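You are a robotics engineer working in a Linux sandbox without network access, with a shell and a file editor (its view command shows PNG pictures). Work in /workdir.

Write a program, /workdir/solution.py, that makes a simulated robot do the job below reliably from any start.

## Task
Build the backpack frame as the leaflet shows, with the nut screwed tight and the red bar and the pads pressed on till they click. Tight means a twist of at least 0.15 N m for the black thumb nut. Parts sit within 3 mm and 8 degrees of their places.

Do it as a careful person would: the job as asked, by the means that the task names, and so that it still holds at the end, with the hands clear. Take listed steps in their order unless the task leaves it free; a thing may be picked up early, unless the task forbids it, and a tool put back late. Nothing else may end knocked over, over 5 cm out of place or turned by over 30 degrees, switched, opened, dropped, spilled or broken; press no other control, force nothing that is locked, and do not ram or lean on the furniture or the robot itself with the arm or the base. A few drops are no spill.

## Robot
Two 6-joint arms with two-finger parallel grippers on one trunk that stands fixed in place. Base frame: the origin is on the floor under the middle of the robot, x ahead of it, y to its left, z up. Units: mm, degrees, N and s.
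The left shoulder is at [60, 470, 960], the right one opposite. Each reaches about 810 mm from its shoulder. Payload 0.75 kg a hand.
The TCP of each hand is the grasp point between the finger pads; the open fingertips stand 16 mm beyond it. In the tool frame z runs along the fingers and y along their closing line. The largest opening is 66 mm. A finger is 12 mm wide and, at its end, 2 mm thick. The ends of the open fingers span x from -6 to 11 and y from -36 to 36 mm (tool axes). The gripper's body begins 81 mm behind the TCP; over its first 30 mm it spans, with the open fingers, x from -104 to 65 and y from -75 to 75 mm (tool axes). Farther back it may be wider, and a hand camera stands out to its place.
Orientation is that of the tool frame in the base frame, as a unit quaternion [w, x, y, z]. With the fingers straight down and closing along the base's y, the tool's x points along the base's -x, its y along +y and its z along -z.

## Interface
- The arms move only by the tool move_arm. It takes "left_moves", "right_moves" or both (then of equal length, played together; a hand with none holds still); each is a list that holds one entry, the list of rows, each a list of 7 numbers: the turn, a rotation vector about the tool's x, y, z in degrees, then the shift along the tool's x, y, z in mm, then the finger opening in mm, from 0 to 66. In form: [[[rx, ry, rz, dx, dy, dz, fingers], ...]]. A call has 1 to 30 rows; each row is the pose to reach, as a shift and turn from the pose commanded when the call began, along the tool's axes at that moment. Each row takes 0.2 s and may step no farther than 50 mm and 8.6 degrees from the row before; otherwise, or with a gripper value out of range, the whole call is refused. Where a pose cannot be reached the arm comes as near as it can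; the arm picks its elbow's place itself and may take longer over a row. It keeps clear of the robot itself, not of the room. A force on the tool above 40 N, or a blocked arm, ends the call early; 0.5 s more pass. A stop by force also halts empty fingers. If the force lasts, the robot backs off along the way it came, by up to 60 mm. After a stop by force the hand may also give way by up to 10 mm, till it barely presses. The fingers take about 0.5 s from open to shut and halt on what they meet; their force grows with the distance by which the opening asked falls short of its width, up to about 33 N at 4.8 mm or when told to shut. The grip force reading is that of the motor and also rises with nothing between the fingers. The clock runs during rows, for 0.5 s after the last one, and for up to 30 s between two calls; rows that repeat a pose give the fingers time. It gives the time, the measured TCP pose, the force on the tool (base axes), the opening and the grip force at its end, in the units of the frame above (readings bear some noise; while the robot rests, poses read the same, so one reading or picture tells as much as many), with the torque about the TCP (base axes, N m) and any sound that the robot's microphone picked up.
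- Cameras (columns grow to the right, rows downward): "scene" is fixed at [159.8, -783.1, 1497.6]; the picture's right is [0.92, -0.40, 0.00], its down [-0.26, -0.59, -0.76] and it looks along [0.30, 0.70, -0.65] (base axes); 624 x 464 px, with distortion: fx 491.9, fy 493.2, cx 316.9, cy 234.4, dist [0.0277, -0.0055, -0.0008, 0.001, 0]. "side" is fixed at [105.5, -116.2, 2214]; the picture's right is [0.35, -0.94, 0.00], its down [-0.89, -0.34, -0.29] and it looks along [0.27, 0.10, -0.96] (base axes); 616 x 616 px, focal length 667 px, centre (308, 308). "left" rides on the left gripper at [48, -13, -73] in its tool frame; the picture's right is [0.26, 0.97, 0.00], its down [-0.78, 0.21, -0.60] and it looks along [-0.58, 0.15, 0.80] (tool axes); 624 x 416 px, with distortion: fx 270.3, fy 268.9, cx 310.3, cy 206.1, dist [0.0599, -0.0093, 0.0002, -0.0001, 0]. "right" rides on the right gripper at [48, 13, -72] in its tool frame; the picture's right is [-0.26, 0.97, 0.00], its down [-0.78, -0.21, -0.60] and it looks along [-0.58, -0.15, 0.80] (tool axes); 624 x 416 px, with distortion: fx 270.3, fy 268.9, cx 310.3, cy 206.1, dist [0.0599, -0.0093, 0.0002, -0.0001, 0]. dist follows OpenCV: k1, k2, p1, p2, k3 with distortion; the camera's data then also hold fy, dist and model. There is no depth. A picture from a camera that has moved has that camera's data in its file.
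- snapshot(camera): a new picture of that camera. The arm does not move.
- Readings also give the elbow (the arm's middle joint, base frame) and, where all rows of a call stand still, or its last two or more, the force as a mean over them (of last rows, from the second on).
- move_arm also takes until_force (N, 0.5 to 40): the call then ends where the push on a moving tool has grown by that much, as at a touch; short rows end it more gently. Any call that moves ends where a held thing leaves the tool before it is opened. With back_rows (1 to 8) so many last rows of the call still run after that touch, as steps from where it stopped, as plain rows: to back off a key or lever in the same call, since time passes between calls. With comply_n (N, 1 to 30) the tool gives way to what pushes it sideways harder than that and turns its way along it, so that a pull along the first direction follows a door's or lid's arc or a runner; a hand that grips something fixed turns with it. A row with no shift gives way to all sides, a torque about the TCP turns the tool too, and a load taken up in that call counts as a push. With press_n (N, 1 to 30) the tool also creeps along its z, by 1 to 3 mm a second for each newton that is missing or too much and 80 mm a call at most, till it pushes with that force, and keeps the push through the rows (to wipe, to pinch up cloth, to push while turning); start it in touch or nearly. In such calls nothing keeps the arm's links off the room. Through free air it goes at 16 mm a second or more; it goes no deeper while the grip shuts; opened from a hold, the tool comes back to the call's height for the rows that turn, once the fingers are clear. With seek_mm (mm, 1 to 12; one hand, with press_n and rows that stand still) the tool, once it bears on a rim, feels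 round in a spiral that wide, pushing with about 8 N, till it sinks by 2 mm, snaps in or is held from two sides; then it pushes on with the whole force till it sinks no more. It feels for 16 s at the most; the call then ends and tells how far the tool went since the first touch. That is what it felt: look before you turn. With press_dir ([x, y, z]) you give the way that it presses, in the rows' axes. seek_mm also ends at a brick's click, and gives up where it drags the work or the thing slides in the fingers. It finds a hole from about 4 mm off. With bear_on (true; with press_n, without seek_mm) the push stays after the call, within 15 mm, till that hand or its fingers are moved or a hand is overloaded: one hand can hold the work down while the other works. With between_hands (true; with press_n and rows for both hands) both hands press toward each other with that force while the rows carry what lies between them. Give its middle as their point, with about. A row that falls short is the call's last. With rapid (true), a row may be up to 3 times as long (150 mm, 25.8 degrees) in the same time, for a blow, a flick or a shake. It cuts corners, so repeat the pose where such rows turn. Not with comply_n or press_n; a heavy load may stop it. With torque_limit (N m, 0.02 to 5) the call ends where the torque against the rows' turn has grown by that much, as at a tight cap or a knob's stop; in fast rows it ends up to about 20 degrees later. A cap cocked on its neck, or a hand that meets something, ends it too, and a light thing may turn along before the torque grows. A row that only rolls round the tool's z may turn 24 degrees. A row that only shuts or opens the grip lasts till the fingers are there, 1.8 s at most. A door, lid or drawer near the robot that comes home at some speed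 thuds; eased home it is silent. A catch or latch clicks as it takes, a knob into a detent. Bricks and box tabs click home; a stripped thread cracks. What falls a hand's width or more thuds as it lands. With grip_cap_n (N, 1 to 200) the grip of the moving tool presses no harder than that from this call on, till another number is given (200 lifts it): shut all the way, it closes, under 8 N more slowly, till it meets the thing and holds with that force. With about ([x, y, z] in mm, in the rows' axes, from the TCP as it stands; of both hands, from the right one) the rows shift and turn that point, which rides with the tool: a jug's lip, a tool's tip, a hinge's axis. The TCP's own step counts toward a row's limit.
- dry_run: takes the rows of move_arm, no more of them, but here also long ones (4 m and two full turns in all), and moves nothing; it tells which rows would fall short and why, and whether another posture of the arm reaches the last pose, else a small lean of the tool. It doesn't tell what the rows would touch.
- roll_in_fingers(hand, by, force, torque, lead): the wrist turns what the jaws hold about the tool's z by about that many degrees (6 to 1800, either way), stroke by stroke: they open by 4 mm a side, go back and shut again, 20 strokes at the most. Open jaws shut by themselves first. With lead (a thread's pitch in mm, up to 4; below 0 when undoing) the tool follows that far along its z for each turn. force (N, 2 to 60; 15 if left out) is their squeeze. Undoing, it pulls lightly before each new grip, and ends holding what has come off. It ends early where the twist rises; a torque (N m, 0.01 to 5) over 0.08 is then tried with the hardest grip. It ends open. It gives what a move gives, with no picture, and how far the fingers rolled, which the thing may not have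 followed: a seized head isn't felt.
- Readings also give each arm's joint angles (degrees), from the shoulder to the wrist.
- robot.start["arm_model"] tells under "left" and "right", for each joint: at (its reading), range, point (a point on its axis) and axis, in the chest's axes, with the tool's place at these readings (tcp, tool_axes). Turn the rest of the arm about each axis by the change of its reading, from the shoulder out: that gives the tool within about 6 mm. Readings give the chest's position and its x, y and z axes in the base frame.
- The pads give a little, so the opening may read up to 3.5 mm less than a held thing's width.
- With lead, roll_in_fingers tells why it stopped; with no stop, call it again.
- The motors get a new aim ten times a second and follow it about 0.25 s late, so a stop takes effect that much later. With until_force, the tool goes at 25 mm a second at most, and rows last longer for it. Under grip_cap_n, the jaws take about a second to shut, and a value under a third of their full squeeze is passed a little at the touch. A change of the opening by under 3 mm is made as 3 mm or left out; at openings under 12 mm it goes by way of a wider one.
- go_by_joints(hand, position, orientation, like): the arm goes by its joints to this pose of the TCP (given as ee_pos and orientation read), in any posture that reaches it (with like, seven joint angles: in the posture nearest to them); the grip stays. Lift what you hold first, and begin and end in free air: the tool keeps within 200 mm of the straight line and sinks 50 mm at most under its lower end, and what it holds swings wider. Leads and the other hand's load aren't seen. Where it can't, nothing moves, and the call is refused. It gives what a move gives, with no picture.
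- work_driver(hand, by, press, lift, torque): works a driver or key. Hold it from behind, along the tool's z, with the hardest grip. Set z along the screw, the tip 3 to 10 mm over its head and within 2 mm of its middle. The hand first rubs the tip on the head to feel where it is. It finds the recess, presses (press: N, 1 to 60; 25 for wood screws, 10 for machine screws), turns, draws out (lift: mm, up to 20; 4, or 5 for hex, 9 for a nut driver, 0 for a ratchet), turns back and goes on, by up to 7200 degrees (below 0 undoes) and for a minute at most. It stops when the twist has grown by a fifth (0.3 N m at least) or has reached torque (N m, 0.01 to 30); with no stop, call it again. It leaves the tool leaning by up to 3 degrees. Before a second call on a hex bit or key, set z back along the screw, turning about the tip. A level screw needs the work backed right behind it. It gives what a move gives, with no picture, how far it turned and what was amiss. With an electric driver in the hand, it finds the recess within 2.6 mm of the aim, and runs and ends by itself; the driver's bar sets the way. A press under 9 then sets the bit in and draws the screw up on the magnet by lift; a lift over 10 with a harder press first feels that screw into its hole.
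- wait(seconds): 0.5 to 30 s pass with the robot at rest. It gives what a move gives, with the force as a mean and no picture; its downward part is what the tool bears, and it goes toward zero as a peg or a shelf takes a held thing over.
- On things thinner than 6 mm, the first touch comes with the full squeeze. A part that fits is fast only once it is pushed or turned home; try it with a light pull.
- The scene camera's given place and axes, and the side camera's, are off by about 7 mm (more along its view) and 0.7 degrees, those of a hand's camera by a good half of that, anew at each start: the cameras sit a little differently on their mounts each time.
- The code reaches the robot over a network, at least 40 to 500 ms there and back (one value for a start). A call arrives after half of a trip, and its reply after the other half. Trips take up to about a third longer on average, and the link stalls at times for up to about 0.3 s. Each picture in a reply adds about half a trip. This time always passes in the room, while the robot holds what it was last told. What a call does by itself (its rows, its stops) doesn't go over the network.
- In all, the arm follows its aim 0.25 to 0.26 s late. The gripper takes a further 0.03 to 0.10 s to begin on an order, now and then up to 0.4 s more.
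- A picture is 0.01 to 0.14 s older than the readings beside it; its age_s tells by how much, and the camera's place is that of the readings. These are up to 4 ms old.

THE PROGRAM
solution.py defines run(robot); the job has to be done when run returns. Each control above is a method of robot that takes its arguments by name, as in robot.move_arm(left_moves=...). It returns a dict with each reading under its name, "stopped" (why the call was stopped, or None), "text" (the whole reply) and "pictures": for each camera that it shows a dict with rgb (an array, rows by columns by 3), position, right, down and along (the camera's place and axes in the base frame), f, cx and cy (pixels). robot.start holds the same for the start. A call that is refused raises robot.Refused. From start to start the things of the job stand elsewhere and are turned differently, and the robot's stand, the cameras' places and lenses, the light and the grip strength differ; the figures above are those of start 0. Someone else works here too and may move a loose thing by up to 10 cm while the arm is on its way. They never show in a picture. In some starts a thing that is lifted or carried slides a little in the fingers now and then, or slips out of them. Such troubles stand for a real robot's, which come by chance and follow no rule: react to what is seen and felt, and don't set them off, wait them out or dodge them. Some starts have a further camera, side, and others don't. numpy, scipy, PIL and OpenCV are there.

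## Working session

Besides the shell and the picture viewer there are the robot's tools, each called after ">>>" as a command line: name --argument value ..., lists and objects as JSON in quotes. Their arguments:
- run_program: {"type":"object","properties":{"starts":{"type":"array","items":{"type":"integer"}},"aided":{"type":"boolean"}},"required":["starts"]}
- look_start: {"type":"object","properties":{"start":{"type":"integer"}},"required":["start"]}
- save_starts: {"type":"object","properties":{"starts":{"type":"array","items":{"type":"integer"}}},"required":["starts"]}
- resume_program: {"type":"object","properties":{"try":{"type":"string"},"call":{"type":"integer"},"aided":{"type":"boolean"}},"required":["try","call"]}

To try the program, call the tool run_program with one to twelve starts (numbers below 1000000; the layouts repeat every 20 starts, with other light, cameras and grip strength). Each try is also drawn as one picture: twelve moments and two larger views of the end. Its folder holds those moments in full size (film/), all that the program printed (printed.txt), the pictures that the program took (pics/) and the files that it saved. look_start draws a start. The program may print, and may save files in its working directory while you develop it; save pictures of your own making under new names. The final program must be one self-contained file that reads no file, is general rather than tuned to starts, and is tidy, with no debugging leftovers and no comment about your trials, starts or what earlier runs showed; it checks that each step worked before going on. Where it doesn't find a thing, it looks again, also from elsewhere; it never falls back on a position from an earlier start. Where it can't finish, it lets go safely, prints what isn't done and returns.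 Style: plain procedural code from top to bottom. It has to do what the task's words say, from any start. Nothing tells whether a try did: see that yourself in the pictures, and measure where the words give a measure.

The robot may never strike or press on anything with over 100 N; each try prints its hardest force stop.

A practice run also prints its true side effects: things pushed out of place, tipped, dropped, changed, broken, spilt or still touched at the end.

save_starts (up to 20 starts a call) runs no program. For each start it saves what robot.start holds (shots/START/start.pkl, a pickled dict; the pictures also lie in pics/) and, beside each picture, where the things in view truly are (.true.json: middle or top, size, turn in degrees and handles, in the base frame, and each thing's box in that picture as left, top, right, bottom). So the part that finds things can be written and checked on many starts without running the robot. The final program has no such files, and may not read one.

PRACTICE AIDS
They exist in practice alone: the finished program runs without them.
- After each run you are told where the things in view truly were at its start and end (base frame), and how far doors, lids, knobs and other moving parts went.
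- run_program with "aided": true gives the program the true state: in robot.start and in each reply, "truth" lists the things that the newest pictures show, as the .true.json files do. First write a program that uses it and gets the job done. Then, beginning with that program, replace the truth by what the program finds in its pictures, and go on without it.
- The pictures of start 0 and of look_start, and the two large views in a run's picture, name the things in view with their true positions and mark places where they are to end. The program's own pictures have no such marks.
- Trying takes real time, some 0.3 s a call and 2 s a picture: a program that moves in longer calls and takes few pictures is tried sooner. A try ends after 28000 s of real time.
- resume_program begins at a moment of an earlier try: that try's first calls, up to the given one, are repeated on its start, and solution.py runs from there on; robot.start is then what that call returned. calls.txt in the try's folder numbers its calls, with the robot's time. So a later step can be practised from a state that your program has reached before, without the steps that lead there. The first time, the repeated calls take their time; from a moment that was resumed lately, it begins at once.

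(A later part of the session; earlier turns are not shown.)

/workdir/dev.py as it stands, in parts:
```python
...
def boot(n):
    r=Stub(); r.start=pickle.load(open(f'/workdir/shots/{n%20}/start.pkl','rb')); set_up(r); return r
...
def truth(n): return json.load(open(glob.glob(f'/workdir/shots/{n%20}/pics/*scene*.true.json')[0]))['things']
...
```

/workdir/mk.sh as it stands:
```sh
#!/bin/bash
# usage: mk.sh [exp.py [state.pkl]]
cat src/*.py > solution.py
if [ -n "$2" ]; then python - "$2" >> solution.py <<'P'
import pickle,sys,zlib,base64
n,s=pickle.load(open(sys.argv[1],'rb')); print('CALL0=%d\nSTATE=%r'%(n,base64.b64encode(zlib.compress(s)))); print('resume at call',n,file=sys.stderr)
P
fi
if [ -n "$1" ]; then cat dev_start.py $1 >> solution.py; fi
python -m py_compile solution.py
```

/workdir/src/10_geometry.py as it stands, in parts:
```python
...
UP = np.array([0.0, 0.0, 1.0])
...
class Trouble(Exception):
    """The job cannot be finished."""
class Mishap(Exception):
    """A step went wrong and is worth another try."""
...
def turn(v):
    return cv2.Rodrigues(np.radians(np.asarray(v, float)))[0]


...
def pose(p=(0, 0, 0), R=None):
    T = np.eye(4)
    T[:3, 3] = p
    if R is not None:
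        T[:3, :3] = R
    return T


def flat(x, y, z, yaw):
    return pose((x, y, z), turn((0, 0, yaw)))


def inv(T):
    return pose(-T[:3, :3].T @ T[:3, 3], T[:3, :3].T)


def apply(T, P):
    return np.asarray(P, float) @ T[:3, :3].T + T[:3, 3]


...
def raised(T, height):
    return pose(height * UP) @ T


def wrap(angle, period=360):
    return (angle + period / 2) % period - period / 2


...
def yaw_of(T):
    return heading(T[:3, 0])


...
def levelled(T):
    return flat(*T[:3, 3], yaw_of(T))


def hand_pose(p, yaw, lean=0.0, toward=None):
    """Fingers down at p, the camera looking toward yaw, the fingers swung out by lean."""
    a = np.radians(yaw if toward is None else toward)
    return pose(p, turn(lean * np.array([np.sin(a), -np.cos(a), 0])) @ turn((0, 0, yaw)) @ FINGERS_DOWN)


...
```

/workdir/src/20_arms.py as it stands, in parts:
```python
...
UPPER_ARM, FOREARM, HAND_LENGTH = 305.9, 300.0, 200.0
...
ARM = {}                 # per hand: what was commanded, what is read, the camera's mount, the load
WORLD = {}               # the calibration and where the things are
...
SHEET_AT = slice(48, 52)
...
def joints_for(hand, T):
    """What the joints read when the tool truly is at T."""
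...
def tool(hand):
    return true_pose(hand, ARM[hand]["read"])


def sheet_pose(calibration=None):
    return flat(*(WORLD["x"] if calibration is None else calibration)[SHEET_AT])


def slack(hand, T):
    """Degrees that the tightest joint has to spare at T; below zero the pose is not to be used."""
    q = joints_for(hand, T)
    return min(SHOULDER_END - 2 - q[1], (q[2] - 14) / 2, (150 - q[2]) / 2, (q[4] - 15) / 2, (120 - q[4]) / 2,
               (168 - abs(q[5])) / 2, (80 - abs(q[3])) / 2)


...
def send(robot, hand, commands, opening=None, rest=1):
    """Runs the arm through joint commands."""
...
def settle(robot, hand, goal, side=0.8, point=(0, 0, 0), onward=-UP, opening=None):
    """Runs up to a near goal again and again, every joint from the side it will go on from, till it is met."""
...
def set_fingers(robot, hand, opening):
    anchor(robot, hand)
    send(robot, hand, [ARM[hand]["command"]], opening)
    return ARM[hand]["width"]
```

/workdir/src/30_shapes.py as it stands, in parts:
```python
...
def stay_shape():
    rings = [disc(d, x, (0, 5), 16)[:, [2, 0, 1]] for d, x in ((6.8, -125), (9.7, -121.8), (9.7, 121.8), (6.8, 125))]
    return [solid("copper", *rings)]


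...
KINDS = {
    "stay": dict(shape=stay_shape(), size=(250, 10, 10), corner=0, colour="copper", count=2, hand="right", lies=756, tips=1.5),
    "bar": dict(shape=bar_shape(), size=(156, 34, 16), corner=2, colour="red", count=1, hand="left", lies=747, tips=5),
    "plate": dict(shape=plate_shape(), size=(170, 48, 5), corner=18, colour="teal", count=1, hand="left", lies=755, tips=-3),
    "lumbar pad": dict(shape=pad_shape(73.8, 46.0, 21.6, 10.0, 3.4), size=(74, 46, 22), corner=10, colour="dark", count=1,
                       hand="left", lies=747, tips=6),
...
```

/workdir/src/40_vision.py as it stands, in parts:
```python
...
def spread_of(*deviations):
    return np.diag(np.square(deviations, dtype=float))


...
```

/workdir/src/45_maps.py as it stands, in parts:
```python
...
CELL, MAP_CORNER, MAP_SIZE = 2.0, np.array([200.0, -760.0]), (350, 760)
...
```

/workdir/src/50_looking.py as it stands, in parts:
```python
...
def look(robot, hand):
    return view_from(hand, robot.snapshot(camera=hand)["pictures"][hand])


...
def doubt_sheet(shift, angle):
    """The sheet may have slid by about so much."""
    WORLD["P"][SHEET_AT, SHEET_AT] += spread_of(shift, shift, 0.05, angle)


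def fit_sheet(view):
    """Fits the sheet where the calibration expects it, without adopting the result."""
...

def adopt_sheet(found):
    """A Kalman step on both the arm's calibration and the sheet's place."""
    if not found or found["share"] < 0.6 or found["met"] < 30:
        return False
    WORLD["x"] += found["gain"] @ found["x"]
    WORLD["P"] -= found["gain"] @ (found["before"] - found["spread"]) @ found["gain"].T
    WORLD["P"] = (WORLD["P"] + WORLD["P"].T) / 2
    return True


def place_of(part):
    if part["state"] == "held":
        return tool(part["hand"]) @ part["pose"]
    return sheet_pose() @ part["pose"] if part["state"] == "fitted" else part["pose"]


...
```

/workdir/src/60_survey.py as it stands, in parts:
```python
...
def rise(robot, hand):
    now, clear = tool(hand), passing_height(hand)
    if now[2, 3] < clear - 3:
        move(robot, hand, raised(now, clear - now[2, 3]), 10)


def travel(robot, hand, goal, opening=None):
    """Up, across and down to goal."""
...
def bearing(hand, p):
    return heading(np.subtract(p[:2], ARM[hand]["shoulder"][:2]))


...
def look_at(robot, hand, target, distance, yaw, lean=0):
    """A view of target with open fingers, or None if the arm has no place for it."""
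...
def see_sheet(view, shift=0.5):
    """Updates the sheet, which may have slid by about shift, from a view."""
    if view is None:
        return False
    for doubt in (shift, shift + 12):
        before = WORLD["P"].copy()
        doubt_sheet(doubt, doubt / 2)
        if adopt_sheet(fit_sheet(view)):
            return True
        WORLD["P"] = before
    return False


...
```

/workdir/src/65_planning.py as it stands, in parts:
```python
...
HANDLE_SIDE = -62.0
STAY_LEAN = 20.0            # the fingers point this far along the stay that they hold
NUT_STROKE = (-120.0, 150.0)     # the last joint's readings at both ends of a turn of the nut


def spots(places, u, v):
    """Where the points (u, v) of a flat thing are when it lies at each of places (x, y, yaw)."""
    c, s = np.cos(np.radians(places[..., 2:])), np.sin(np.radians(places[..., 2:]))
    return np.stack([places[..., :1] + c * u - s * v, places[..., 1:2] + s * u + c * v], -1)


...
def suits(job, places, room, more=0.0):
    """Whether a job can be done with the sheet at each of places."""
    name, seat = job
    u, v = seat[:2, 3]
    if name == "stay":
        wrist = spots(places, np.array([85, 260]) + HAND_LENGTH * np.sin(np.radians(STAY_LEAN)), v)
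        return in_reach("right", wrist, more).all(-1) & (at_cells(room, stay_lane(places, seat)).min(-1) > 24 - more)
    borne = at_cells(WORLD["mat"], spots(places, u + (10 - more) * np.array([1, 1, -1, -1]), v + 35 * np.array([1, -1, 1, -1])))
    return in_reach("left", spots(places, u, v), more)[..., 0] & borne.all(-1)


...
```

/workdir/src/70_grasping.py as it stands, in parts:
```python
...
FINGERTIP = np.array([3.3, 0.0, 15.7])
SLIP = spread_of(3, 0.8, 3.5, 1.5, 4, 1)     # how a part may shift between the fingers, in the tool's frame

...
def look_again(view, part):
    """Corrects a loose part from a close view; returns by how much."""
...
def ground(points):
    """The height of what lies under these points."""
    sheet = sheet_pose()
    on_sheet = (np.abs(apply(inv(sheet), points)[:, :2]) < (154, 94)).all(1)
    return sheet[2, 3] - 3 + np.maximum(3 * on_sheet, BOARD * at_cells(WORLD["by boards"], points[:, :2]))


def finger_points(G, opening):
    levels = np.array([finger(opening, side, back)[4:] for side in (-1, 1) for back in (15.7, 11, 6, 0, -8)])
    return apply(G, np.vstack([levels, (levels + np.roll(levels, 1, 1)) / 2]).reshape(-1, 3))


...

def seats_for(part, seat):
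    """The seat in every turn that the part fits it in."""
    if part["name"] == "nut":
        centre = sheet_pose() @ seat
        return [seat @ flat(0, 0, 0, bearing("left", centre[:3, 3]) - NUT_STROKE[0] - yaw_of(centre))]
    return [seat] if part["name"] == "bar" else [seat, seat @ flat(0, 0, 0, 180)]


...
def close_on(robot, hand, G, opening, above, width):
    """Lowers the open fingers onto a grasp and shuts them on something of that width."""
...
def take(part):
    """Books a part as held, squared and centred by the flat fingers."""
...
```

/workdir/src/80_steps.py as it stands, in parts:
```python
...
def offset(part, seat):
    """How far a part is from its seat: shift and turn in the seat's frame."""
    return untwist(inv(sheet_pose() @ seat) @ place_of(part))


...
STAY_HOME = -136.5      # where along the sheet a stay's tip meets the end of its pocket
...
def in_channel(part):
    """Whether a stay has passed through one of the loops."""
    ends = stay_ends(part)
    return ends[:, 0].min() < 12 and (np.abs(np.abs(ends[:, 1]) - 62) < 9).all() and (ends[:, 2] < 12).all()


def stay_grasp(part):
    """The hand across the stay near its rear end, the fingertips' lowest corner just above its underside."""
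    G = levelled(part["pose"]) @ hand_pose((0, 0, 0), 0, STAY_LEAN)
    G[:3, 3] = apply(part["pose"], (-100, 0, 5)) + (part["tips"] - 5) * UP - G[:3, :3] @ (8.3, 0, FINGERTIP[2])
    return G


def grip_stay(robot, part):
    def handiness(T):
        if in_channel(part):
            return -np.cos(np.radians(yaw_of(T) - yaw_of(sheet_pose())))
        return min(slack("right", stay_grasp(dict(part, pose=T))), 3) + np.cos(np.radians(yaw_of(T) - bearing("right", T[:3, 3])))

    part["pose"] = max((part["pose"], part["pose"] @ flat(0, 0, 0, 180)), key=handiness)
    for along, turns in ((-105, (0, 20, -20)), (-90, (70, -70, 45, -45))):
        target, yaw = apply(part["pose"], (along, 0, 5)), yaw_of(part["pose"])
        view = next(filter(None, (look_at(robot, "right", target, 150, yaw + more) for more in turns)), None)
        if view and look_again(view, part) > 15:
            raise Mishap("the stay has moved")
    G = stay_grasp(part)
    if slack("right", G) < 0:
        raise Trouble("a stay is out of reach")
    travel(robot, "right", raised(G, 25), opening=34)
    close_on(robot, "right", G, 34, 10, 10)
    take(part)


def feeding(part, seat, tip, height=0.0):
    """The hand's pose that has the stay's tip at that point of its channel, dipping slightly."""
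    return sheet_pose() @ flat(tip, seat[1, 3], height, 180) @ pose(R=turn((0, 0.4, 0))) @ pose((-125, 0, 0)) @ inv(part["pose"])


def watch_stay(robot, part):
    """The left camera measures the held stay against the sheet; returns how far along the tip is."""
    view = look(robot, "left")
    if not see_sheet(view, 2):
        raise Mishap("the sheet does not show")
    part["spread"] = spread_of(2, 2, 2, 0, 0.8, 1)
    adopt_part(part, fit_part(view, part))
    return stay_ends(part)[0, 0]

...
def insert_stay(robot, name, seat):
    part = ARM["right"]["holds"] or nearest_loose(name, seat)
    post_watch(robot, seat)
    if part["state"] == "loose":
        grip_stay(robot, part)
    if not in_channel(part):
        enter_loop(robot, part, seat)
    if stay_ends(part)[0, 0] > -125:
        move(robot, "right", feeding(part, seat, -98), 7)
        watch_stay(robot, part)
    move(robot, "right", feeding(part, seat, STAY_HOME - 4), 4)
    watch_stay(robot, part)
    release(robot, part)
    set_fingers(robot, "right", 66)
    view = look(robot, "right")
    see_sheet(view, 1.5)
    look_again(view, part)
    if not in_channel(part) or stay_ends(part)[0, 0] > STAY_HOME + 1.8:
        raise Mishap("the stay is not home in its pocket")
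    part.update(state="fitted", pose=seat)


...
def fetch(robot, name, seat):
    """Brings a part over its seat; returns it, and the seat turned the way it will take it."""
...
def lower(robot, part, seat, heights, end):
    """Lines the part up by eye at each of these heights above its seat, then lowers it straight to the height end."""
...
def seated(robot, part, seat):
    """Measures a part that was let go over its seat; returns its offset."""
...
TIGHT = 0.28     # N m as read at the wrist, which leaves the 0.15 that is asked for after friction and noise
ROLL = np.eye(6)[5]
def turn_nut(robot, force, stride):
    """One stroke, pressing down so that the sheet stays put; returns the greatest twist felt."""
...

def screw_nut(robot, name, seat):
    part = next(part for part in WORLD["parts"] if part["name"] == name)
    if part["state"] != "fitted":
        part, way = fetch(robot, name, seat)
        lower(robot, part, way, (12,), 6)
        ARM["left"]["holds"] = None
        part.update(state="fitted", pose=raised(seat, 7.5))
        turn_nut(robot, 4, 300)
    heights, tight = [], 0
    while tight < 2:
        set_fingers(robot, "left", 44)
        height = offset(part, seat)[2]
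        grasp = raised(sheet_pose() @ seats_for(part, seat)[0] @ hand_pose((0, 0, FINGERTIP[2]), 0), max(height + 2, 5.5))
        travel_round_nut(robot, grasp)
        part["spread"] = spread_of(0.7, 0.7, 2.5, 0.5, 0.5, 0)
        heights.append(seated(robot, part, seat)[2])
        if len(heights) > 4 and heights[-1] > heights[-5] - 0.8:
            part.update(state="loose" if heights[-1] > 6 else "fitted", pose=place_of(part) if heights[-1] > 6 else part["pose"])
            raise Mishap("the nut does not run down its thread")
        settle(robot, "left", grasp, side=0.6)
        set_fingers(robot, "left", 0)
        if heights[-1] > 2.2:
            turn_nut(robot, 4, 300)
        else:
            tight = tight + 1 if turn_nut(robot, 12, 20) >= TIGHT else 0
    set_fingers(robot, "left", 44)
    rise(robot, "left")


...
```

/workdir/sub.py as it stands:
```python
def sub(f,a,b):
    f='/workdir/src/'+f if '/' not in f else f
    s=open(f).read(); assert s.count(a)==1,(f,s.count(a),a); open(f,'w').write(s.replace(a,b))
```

View /workdir/v/a.png

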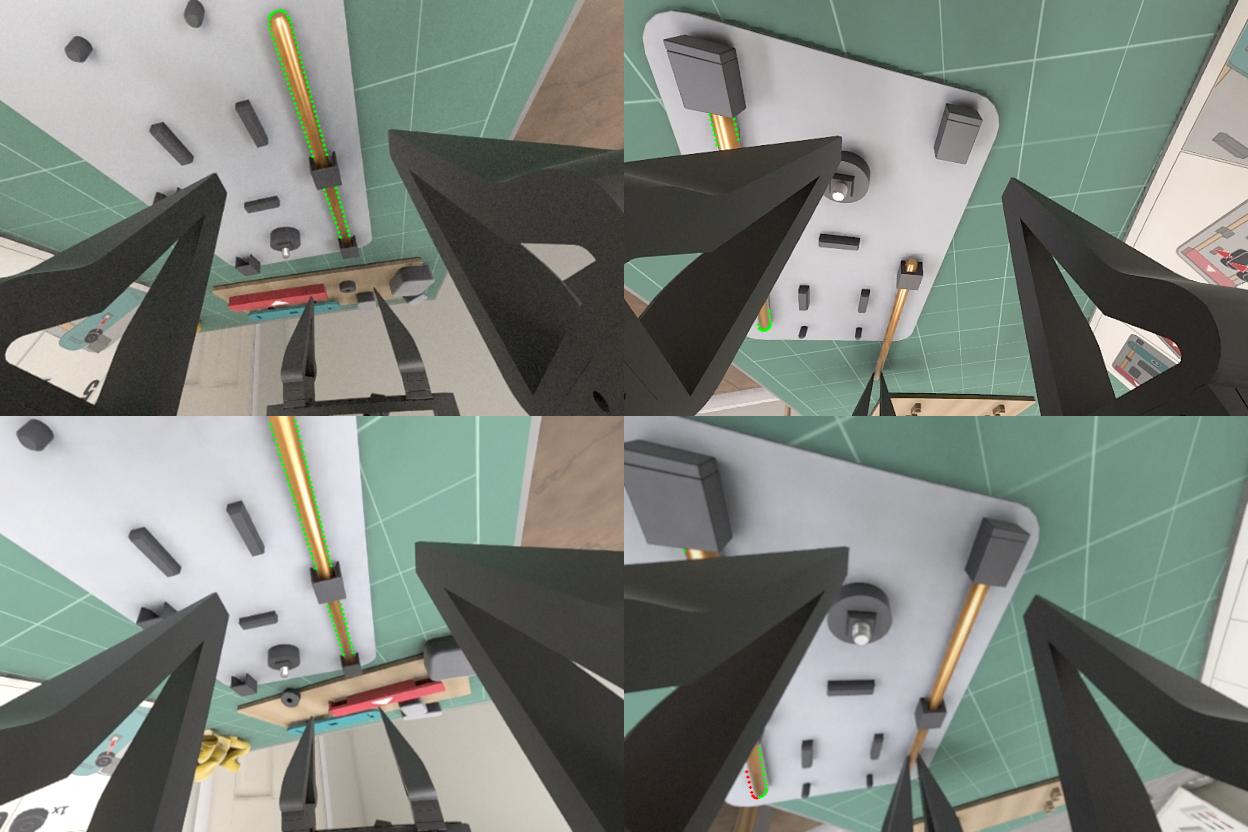

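```bash
cd /workdir && python - <<'E'
from sub import sub
sub('30_shapes.py','(9.7, -121.8), (9.7, 121.8)','(9.55, -121.8), (9.55, 121.8)')
sub('20_arms.py','(80 - abs(q[3])) / 2)','(110 - abs(q[3])) / 2)')
sub('50_looking.py','''def adopt_sheet(found):
    """A Kalman step on both the arm's calibration and the sheet's place."""
    if not found or found["share"] < 0.6 or found["met"] < 30:
        return False
''','''def adopt_sheet(found, least=30):
    """A Kalman step on both the arm's calibration and the sheet's place."""
    if not found or found["share"] < 0.6 or found["met"] < least:
        return False
''')
sub('60_survey.py','''    for doubt in (shift, shift + 12):
        before = WORLD["P"].copy()
        doubt_sheet(doubt, doubt / 2)
        if adopt_sheet(fit_sheet(view)):
''','''    for doubt, least in ((shift, 10), (shift + 12, 40)):
        before = WORLD["P"].copy()
        doubt_sheet(doubt, doubt / 2)
        if adopt_sheet(fit_sheet(view), least):
''')
sub('65_planning.py','''STAY_LEAN = 20.0            # the fingers point this far along the stay that they hold
NUT_STROKE = (-120.0, 150.0)     # the last joint's readings at both ends of a turn of the nut
''','''STAY_LEAN = 20              # if they can, the fingers point this far along the stay that they hold
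''')
sub('65_planning.py','''        wrist = spots(places, np.array([85, 260]) + HAND_LENGTH * np.sin(np.radians(STAY_LEAN)), v)
''','''        held = ARM["right"]["holds"]
        behind = apply(inv(held["pose"]), (0, 0, -HAND_LENGTH))[0] if held else -100 - HAND_LENGTH * np.sin(np.radians(STAY_LEAN))
        wrist = spots(places, np.array([-15, 160]) - behind, v)
''')
sub('70_grasping.py','''    if part["name"] == "nut":
        centre = sheet_pose() @ seat
        return [seat @ flat(0, 0, 0, bearing("left", centre[:3, 3]) - NUT_STROKE[0] - yaw_of(centre))]
''','''    if part["name"] == "nut":
        return [wound(seat, lookout(seat))]
''')
sub('70_grasping.py','''def seats_for(part, seat):''','''def lookout(seat):
    """The last joint's reading at which the camera over the nut's seat looks up the sheet, or as nearly as a stroke allows."""
    middle = np.mean(NUT_STROKE)
    return np.clip(middle + wrap(bearing("left", (sheet_pose() @ seat)[:3, 3]) - yaw_of(sheet_pose()) - middle), *NUT_STROKE)


def wound(seat, reading):
    """The nut's seat, turned so that the last joint has this reading over it."""
    centre = sheet_pose() @ seat
    return seat @ flat(0, 0, 0, bearing("left", centre[:3, 3]) - reading - yaw_of(centre))


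def seats_for(part, seat):''')
sub('70_grasping.py','''SLIP = spread_of''','''NUT_STROKE = (-120.0, 140.0)     # the last joint's readings at both ends of a turn of the nut
SLIP = spread_of''')
s=open('src/80_steps.py').read()
a=s.index('def stay_grasp'); b=s.index('def feeding')
s=s[:a]+'''def stay_grasp(part):
    """The cost and the hand's pose for taking a stay near its rear end; the hand rolls round it where the wrist needs that."""
    choices = []
    for lean in range(STAY_LEAN, 0, -5):
        for roll in (0, -8, 8, -16, 16):
            G = levelled(part["pose"]) @ pose(R=turn((roll, 0, 0))) @ hand_pose((0, 0, 0), 0, lean)
            G[:3, 3] = apply(part["pose"], (-100, 0, 5)) + (part["tips"] - 5) * UP - G[:3, :3] @ (8.3, 0, FINGERTIP[2])
            points = finger_points(G, 30)
            lift = max(0, (ground(points) + 1 - points[:, 2]).max())
            cost = (STAY_LEAN - lean) / 2 + abs(roll) / 8 + 2 * lift
            choices.append((cost if slack("right", G) > 0.5 else np.inf, raised(G, lift)))
    return min(choices, key=lambda choice: choice[0])


def look_at_stay(robot, part, along, turns):
    """A close view of a point of the stay, from the first of these directions that the right arm can manage."""
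    target, yaw = apply(part["pose"], (along, 0, 5)), yaw_of(part["pose"])
    return next(filter(None, (look_at(robot, "right", target, 150, yaw + more) for more in turns)), None)


def grip_stay(robot, part):
    def handicap(T):
        if in_channel(part):
            return np.cos(np.radians(yaw_of(T) - yaw_of(sheet_pose())))
        return min(stay_grasp(dict(part, pose=T))[0], 99) - np.cos(np.radians(yaw_of(T) - bearing("right", T[:3, 3])))

    part["pose"] = min((part["pose"], part["pose"] @ flat(0, 0, 0, 180)), key=handicap)
    for along, turns in ((-105, (0, 20, -20)), (-90, (70, -70, 45, -45))):
        view = look_at_stay(robot, part, along, turns)
        if view and look_again(view, part) > 15:
            raise Mishap("the stay has moved")
    cost, G = stay_grasp(part)
    if cost == np.inf:
        raise Trouble("a stay is out of reach")
    travel(robot, "right", raised(G, 25), opening=30)
    close_on(robot, "right", G, 30, 10, 10)
    take(part)


'''+s[b:]
open('src/80_steps.py','w').write(s)
sub('80_steps.py','''        grip_stay(robot, part)
    if not in_channel(part):
''','''        grip_stay(robot, part)
    if not in_channel(part):
        if slack("right", feeding(part, seat, STAY_HOME)) < -2:
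            raise Mishap("the sheet lies too far off for this grip")
''')
sub('80_steps.py','''    set_fingers(robot, "right", 66)
    view = look(robot, "right")
    see_sheet(view, 1.5)
''','''    view = look_at_stay(robot, part, -135, (0, 20, -20)) or look(robot, "right")
    see_sheet(view, 1.5)
''')
s=open('src/80_steps.py').read()
a=s.index('def screw_nut')
s=s[:a]+'''def spin_to(robot, reading):
    """Turns the last joint of the left arm alone."""
    way = reading - ARM["left"]["command"][5]
    rows = int(abs(way) / 22) + 1
    send(robot, "left", ARM["left"]["command"] + np.outer(np.arange(1, rows + 1) / rows * way, ROLL))


def nut_grasp(part, seat, reading):
    """The hand round the nut on its stud, with the fingertips clear of the plate."""
    height = max(offset(part, seat)[2] + 2, 5.5)
    return raised(sheet_pose() @ wound(seat, reading) @ hand_pose((0, 0, FINGERTIP[2]), 0), height)


def measure_nut(robot, part, seat):
    """Lets go of the nut and returns how high it still stands above its seat."""
    set_fingers(robot, "left", 44)
    grasp = nut_grasp(part, seat, lookout(seat))
    if np.linalg.norm((grasp - tool("left"))[:3, 3]) > 7:
        travel(robot, "left", raised(grasp, 15))
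    else:
        spin_to(robot, lookout(seat))
    part["spread"] = spread_of(0.7, 0.7, 2.5, 0.5, 0.5, 0)
    return seated(robot, part, seat)[2]


def screw_nut(robot, name, seat):
    part = next(part for part in WORLD["parts"] if part["name"] == name)
    if part["state"] != "fitted":
        fetch(robot, name, seat)
        spin_to(robot, NUT_STROKE[0])
        lower(robot, part, wound(seat, NUT_STROKE[0]), (12,), 6)
        ARM["left"]["holds"] = None
        part.update(state="fitted", pose=raised(seat, 7.5))
        turn_nut(robot, 4, 300)
    heights, tight = [], 0
    while tight < 2:
        heights.append(measure_nut(robot, part, seat))
        if len(heights) > 4 and heights[-1] > heights[-5] - 0.8:
            if heights[-1] > 6:
                part.update(state="loose", pose=place_of(part))
            raise Mishap("the nut does not run down its thread")
        spin_to(robot, NUT_STROKE[0])
        settle(robot, "left", nut_grasp(part, seat, NUT_STROKE[0]), side=0.6)
        set_fingers(robot, "left", 0)
        if heights[-1] > 2.2:
            turn_nut(robot, 4, 300)
        else:
            tight = tight + 1 if turn_nut(robot, 12, 20) >= TIGHT else 0
    set_fingers(robot, "left", 44)
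    rise(robot, "left")


'''
open('src/80_steps.py','w').write(s)
E
cat > t.py <<'E'
exec(open('dev.py').read())
boot(0); WORLD['x'][SHEET_AT]=(520,30,743.5,-90)
for n in range(20):
    for t in truth(n):
        if t['name']=='frame stay':
            out=[]
            WORLD['by boards']=np.ones(MAP_SIZE,bool)
            for f in (180,):
                T=flat(*t['centre'][:2],756,t['yaw']+90+f); p=dict(KINDS['stay'],pose=T); c,G=stay_grasp(p)
                out.append('%6.1f %s'%(c,joints_for('right',G).round(0).astype(int)))
            print(n,t['centre'][:2],t['yaw'],*out)
E
python t.py
```

```text
0 [585.0, -385.0] 66.0    0.0 [ 22  42  97 -29  31  70]
0 [560.0, -440.0] 66.0    0.0 [ 16  37 107 -32  24  68]
1 [492.0, -385.0] 98.0    2.0 [ 24  30 124 -64  23  73]
1 [500.0, -445.0] 98.0    2.0 [ 12  29 126 -73  17  71]
2 [505.0, -365.0] 89.0    1.0 [ 26  32 118 -47  22  68]
2 [504.0, -425.0] 89.0    1.0 [ 15  29 123 -52  16  64]
3 [594.0, -354.0] 97.0    0.0 [ 15  39 102  -8  19  15]
3 [601.0, -413.0] 97.0    0.0 [  6  39 103   2  18  -3]
4 [575.0, -406.0] 115.0    0.0 [ -1  37 106  25  20 -49]
4 [600.0, -460.0] 115.0    0.0 [ -9  41  99  26  26 -56]
5 [577.0, -288.0] 105.0    0.0 [ 21  39 102  -7  19  12]
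5 [593.0, -346.0] 105.0    0.0 [ 12  39 102   3  19  -5]
6 [554.0, -297.0] 107.0    1.0 [ 25  37 107 -32  20  35]
6 [572.0, -354.0] 107.0    0.0 [ 11  37 107   8  16 -13]
7 [484.0, -422.0] 90.0    2.0 [ 22  29 125 -63  24  77]
7 [484.0, -482.0] 90.0    2.0 [ 10  28 129 -74  19  77]
8 [558.0, -279.0] 78.0    0.0 [ 34  42  96 -29  31  69]
8 [545.0, -338.0] 78.0    0.0 [ 27  37 106 -32  24  67]
9 [505.0, -336.0] 101.0    1.0 [ 25  31 119 -47  17  56]
9 [516.0, -395.0] 101.0    2.0 [ 19  32 121 -63  20  65]
10 [501.0, -360.0] 103.0    2.0 [ 26  31 122 -63  22  68]
10 [514.0, -419.0] 103.0    1.0 [ -3  30 121  49  17 -60]
11 [475.0, -302.0] 96.0    1.0 [ 36  31 120 -48  23  72]
11 [481.0, -362.0] 96.0    1.0 [ 25  28 125 -55  17  69]
12 [558.0, -375.0] 70.0    0.0 [ 24  38 104 -32  27  71]
12 [538.0, -431.0] 70.0    0.0 [ 17  34 113 -35  21  68]
13 [591.0, -419.0] 68.0    0.0 [ 17  41  99 -28  27  62]
13 [568.0, -475.0] 68.0    0.0 [  9  37 107 -29  21  57]
14 [569.0, -334.0] 75.0    0.0 [ 27  41  99 -29  28  67]
14 [554.0, -392.0] 75.0    0.0 [ 20  36 108 -32  22  63]
15 [551.0, -286.0] 66.0    0.0 [ 37  44  92 -29  38  83]
15 [526.0, -340.0] 66.0    0.0 [ 32  38 104 -34  31  85]
16 [511.0, -371.0] 83.0    0.0 [ 23  31 118 -38  16  65]
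16 [504.0, -430.0] 83.0    1.0 [ 17  30 121 -50  20  69]
17 [546.0, -338.0] 106.0    1.0 [ 20  35 112 -33  16  33]
17 [562.0, -396.0] 106.0    1.0 [  0  36 109  37  21 -48]
18 [491.0, -273.0] 106.0    1.0 [ 34  32 117 -44  19  58]
18 [507.0, -331.0] 106.0    2.0 [ 29  33 119 -60  22  64]
19 [546.0, -305.0] 110.0    1.0 [ 23  36 110 -31  17  30]
19 [567.0, -361.0] 110.0    0.0 [  8  36 108  14  16 -24]
```

```bash
cd /workdir && ./mk.sh none.py
```

```text
(no output)
```

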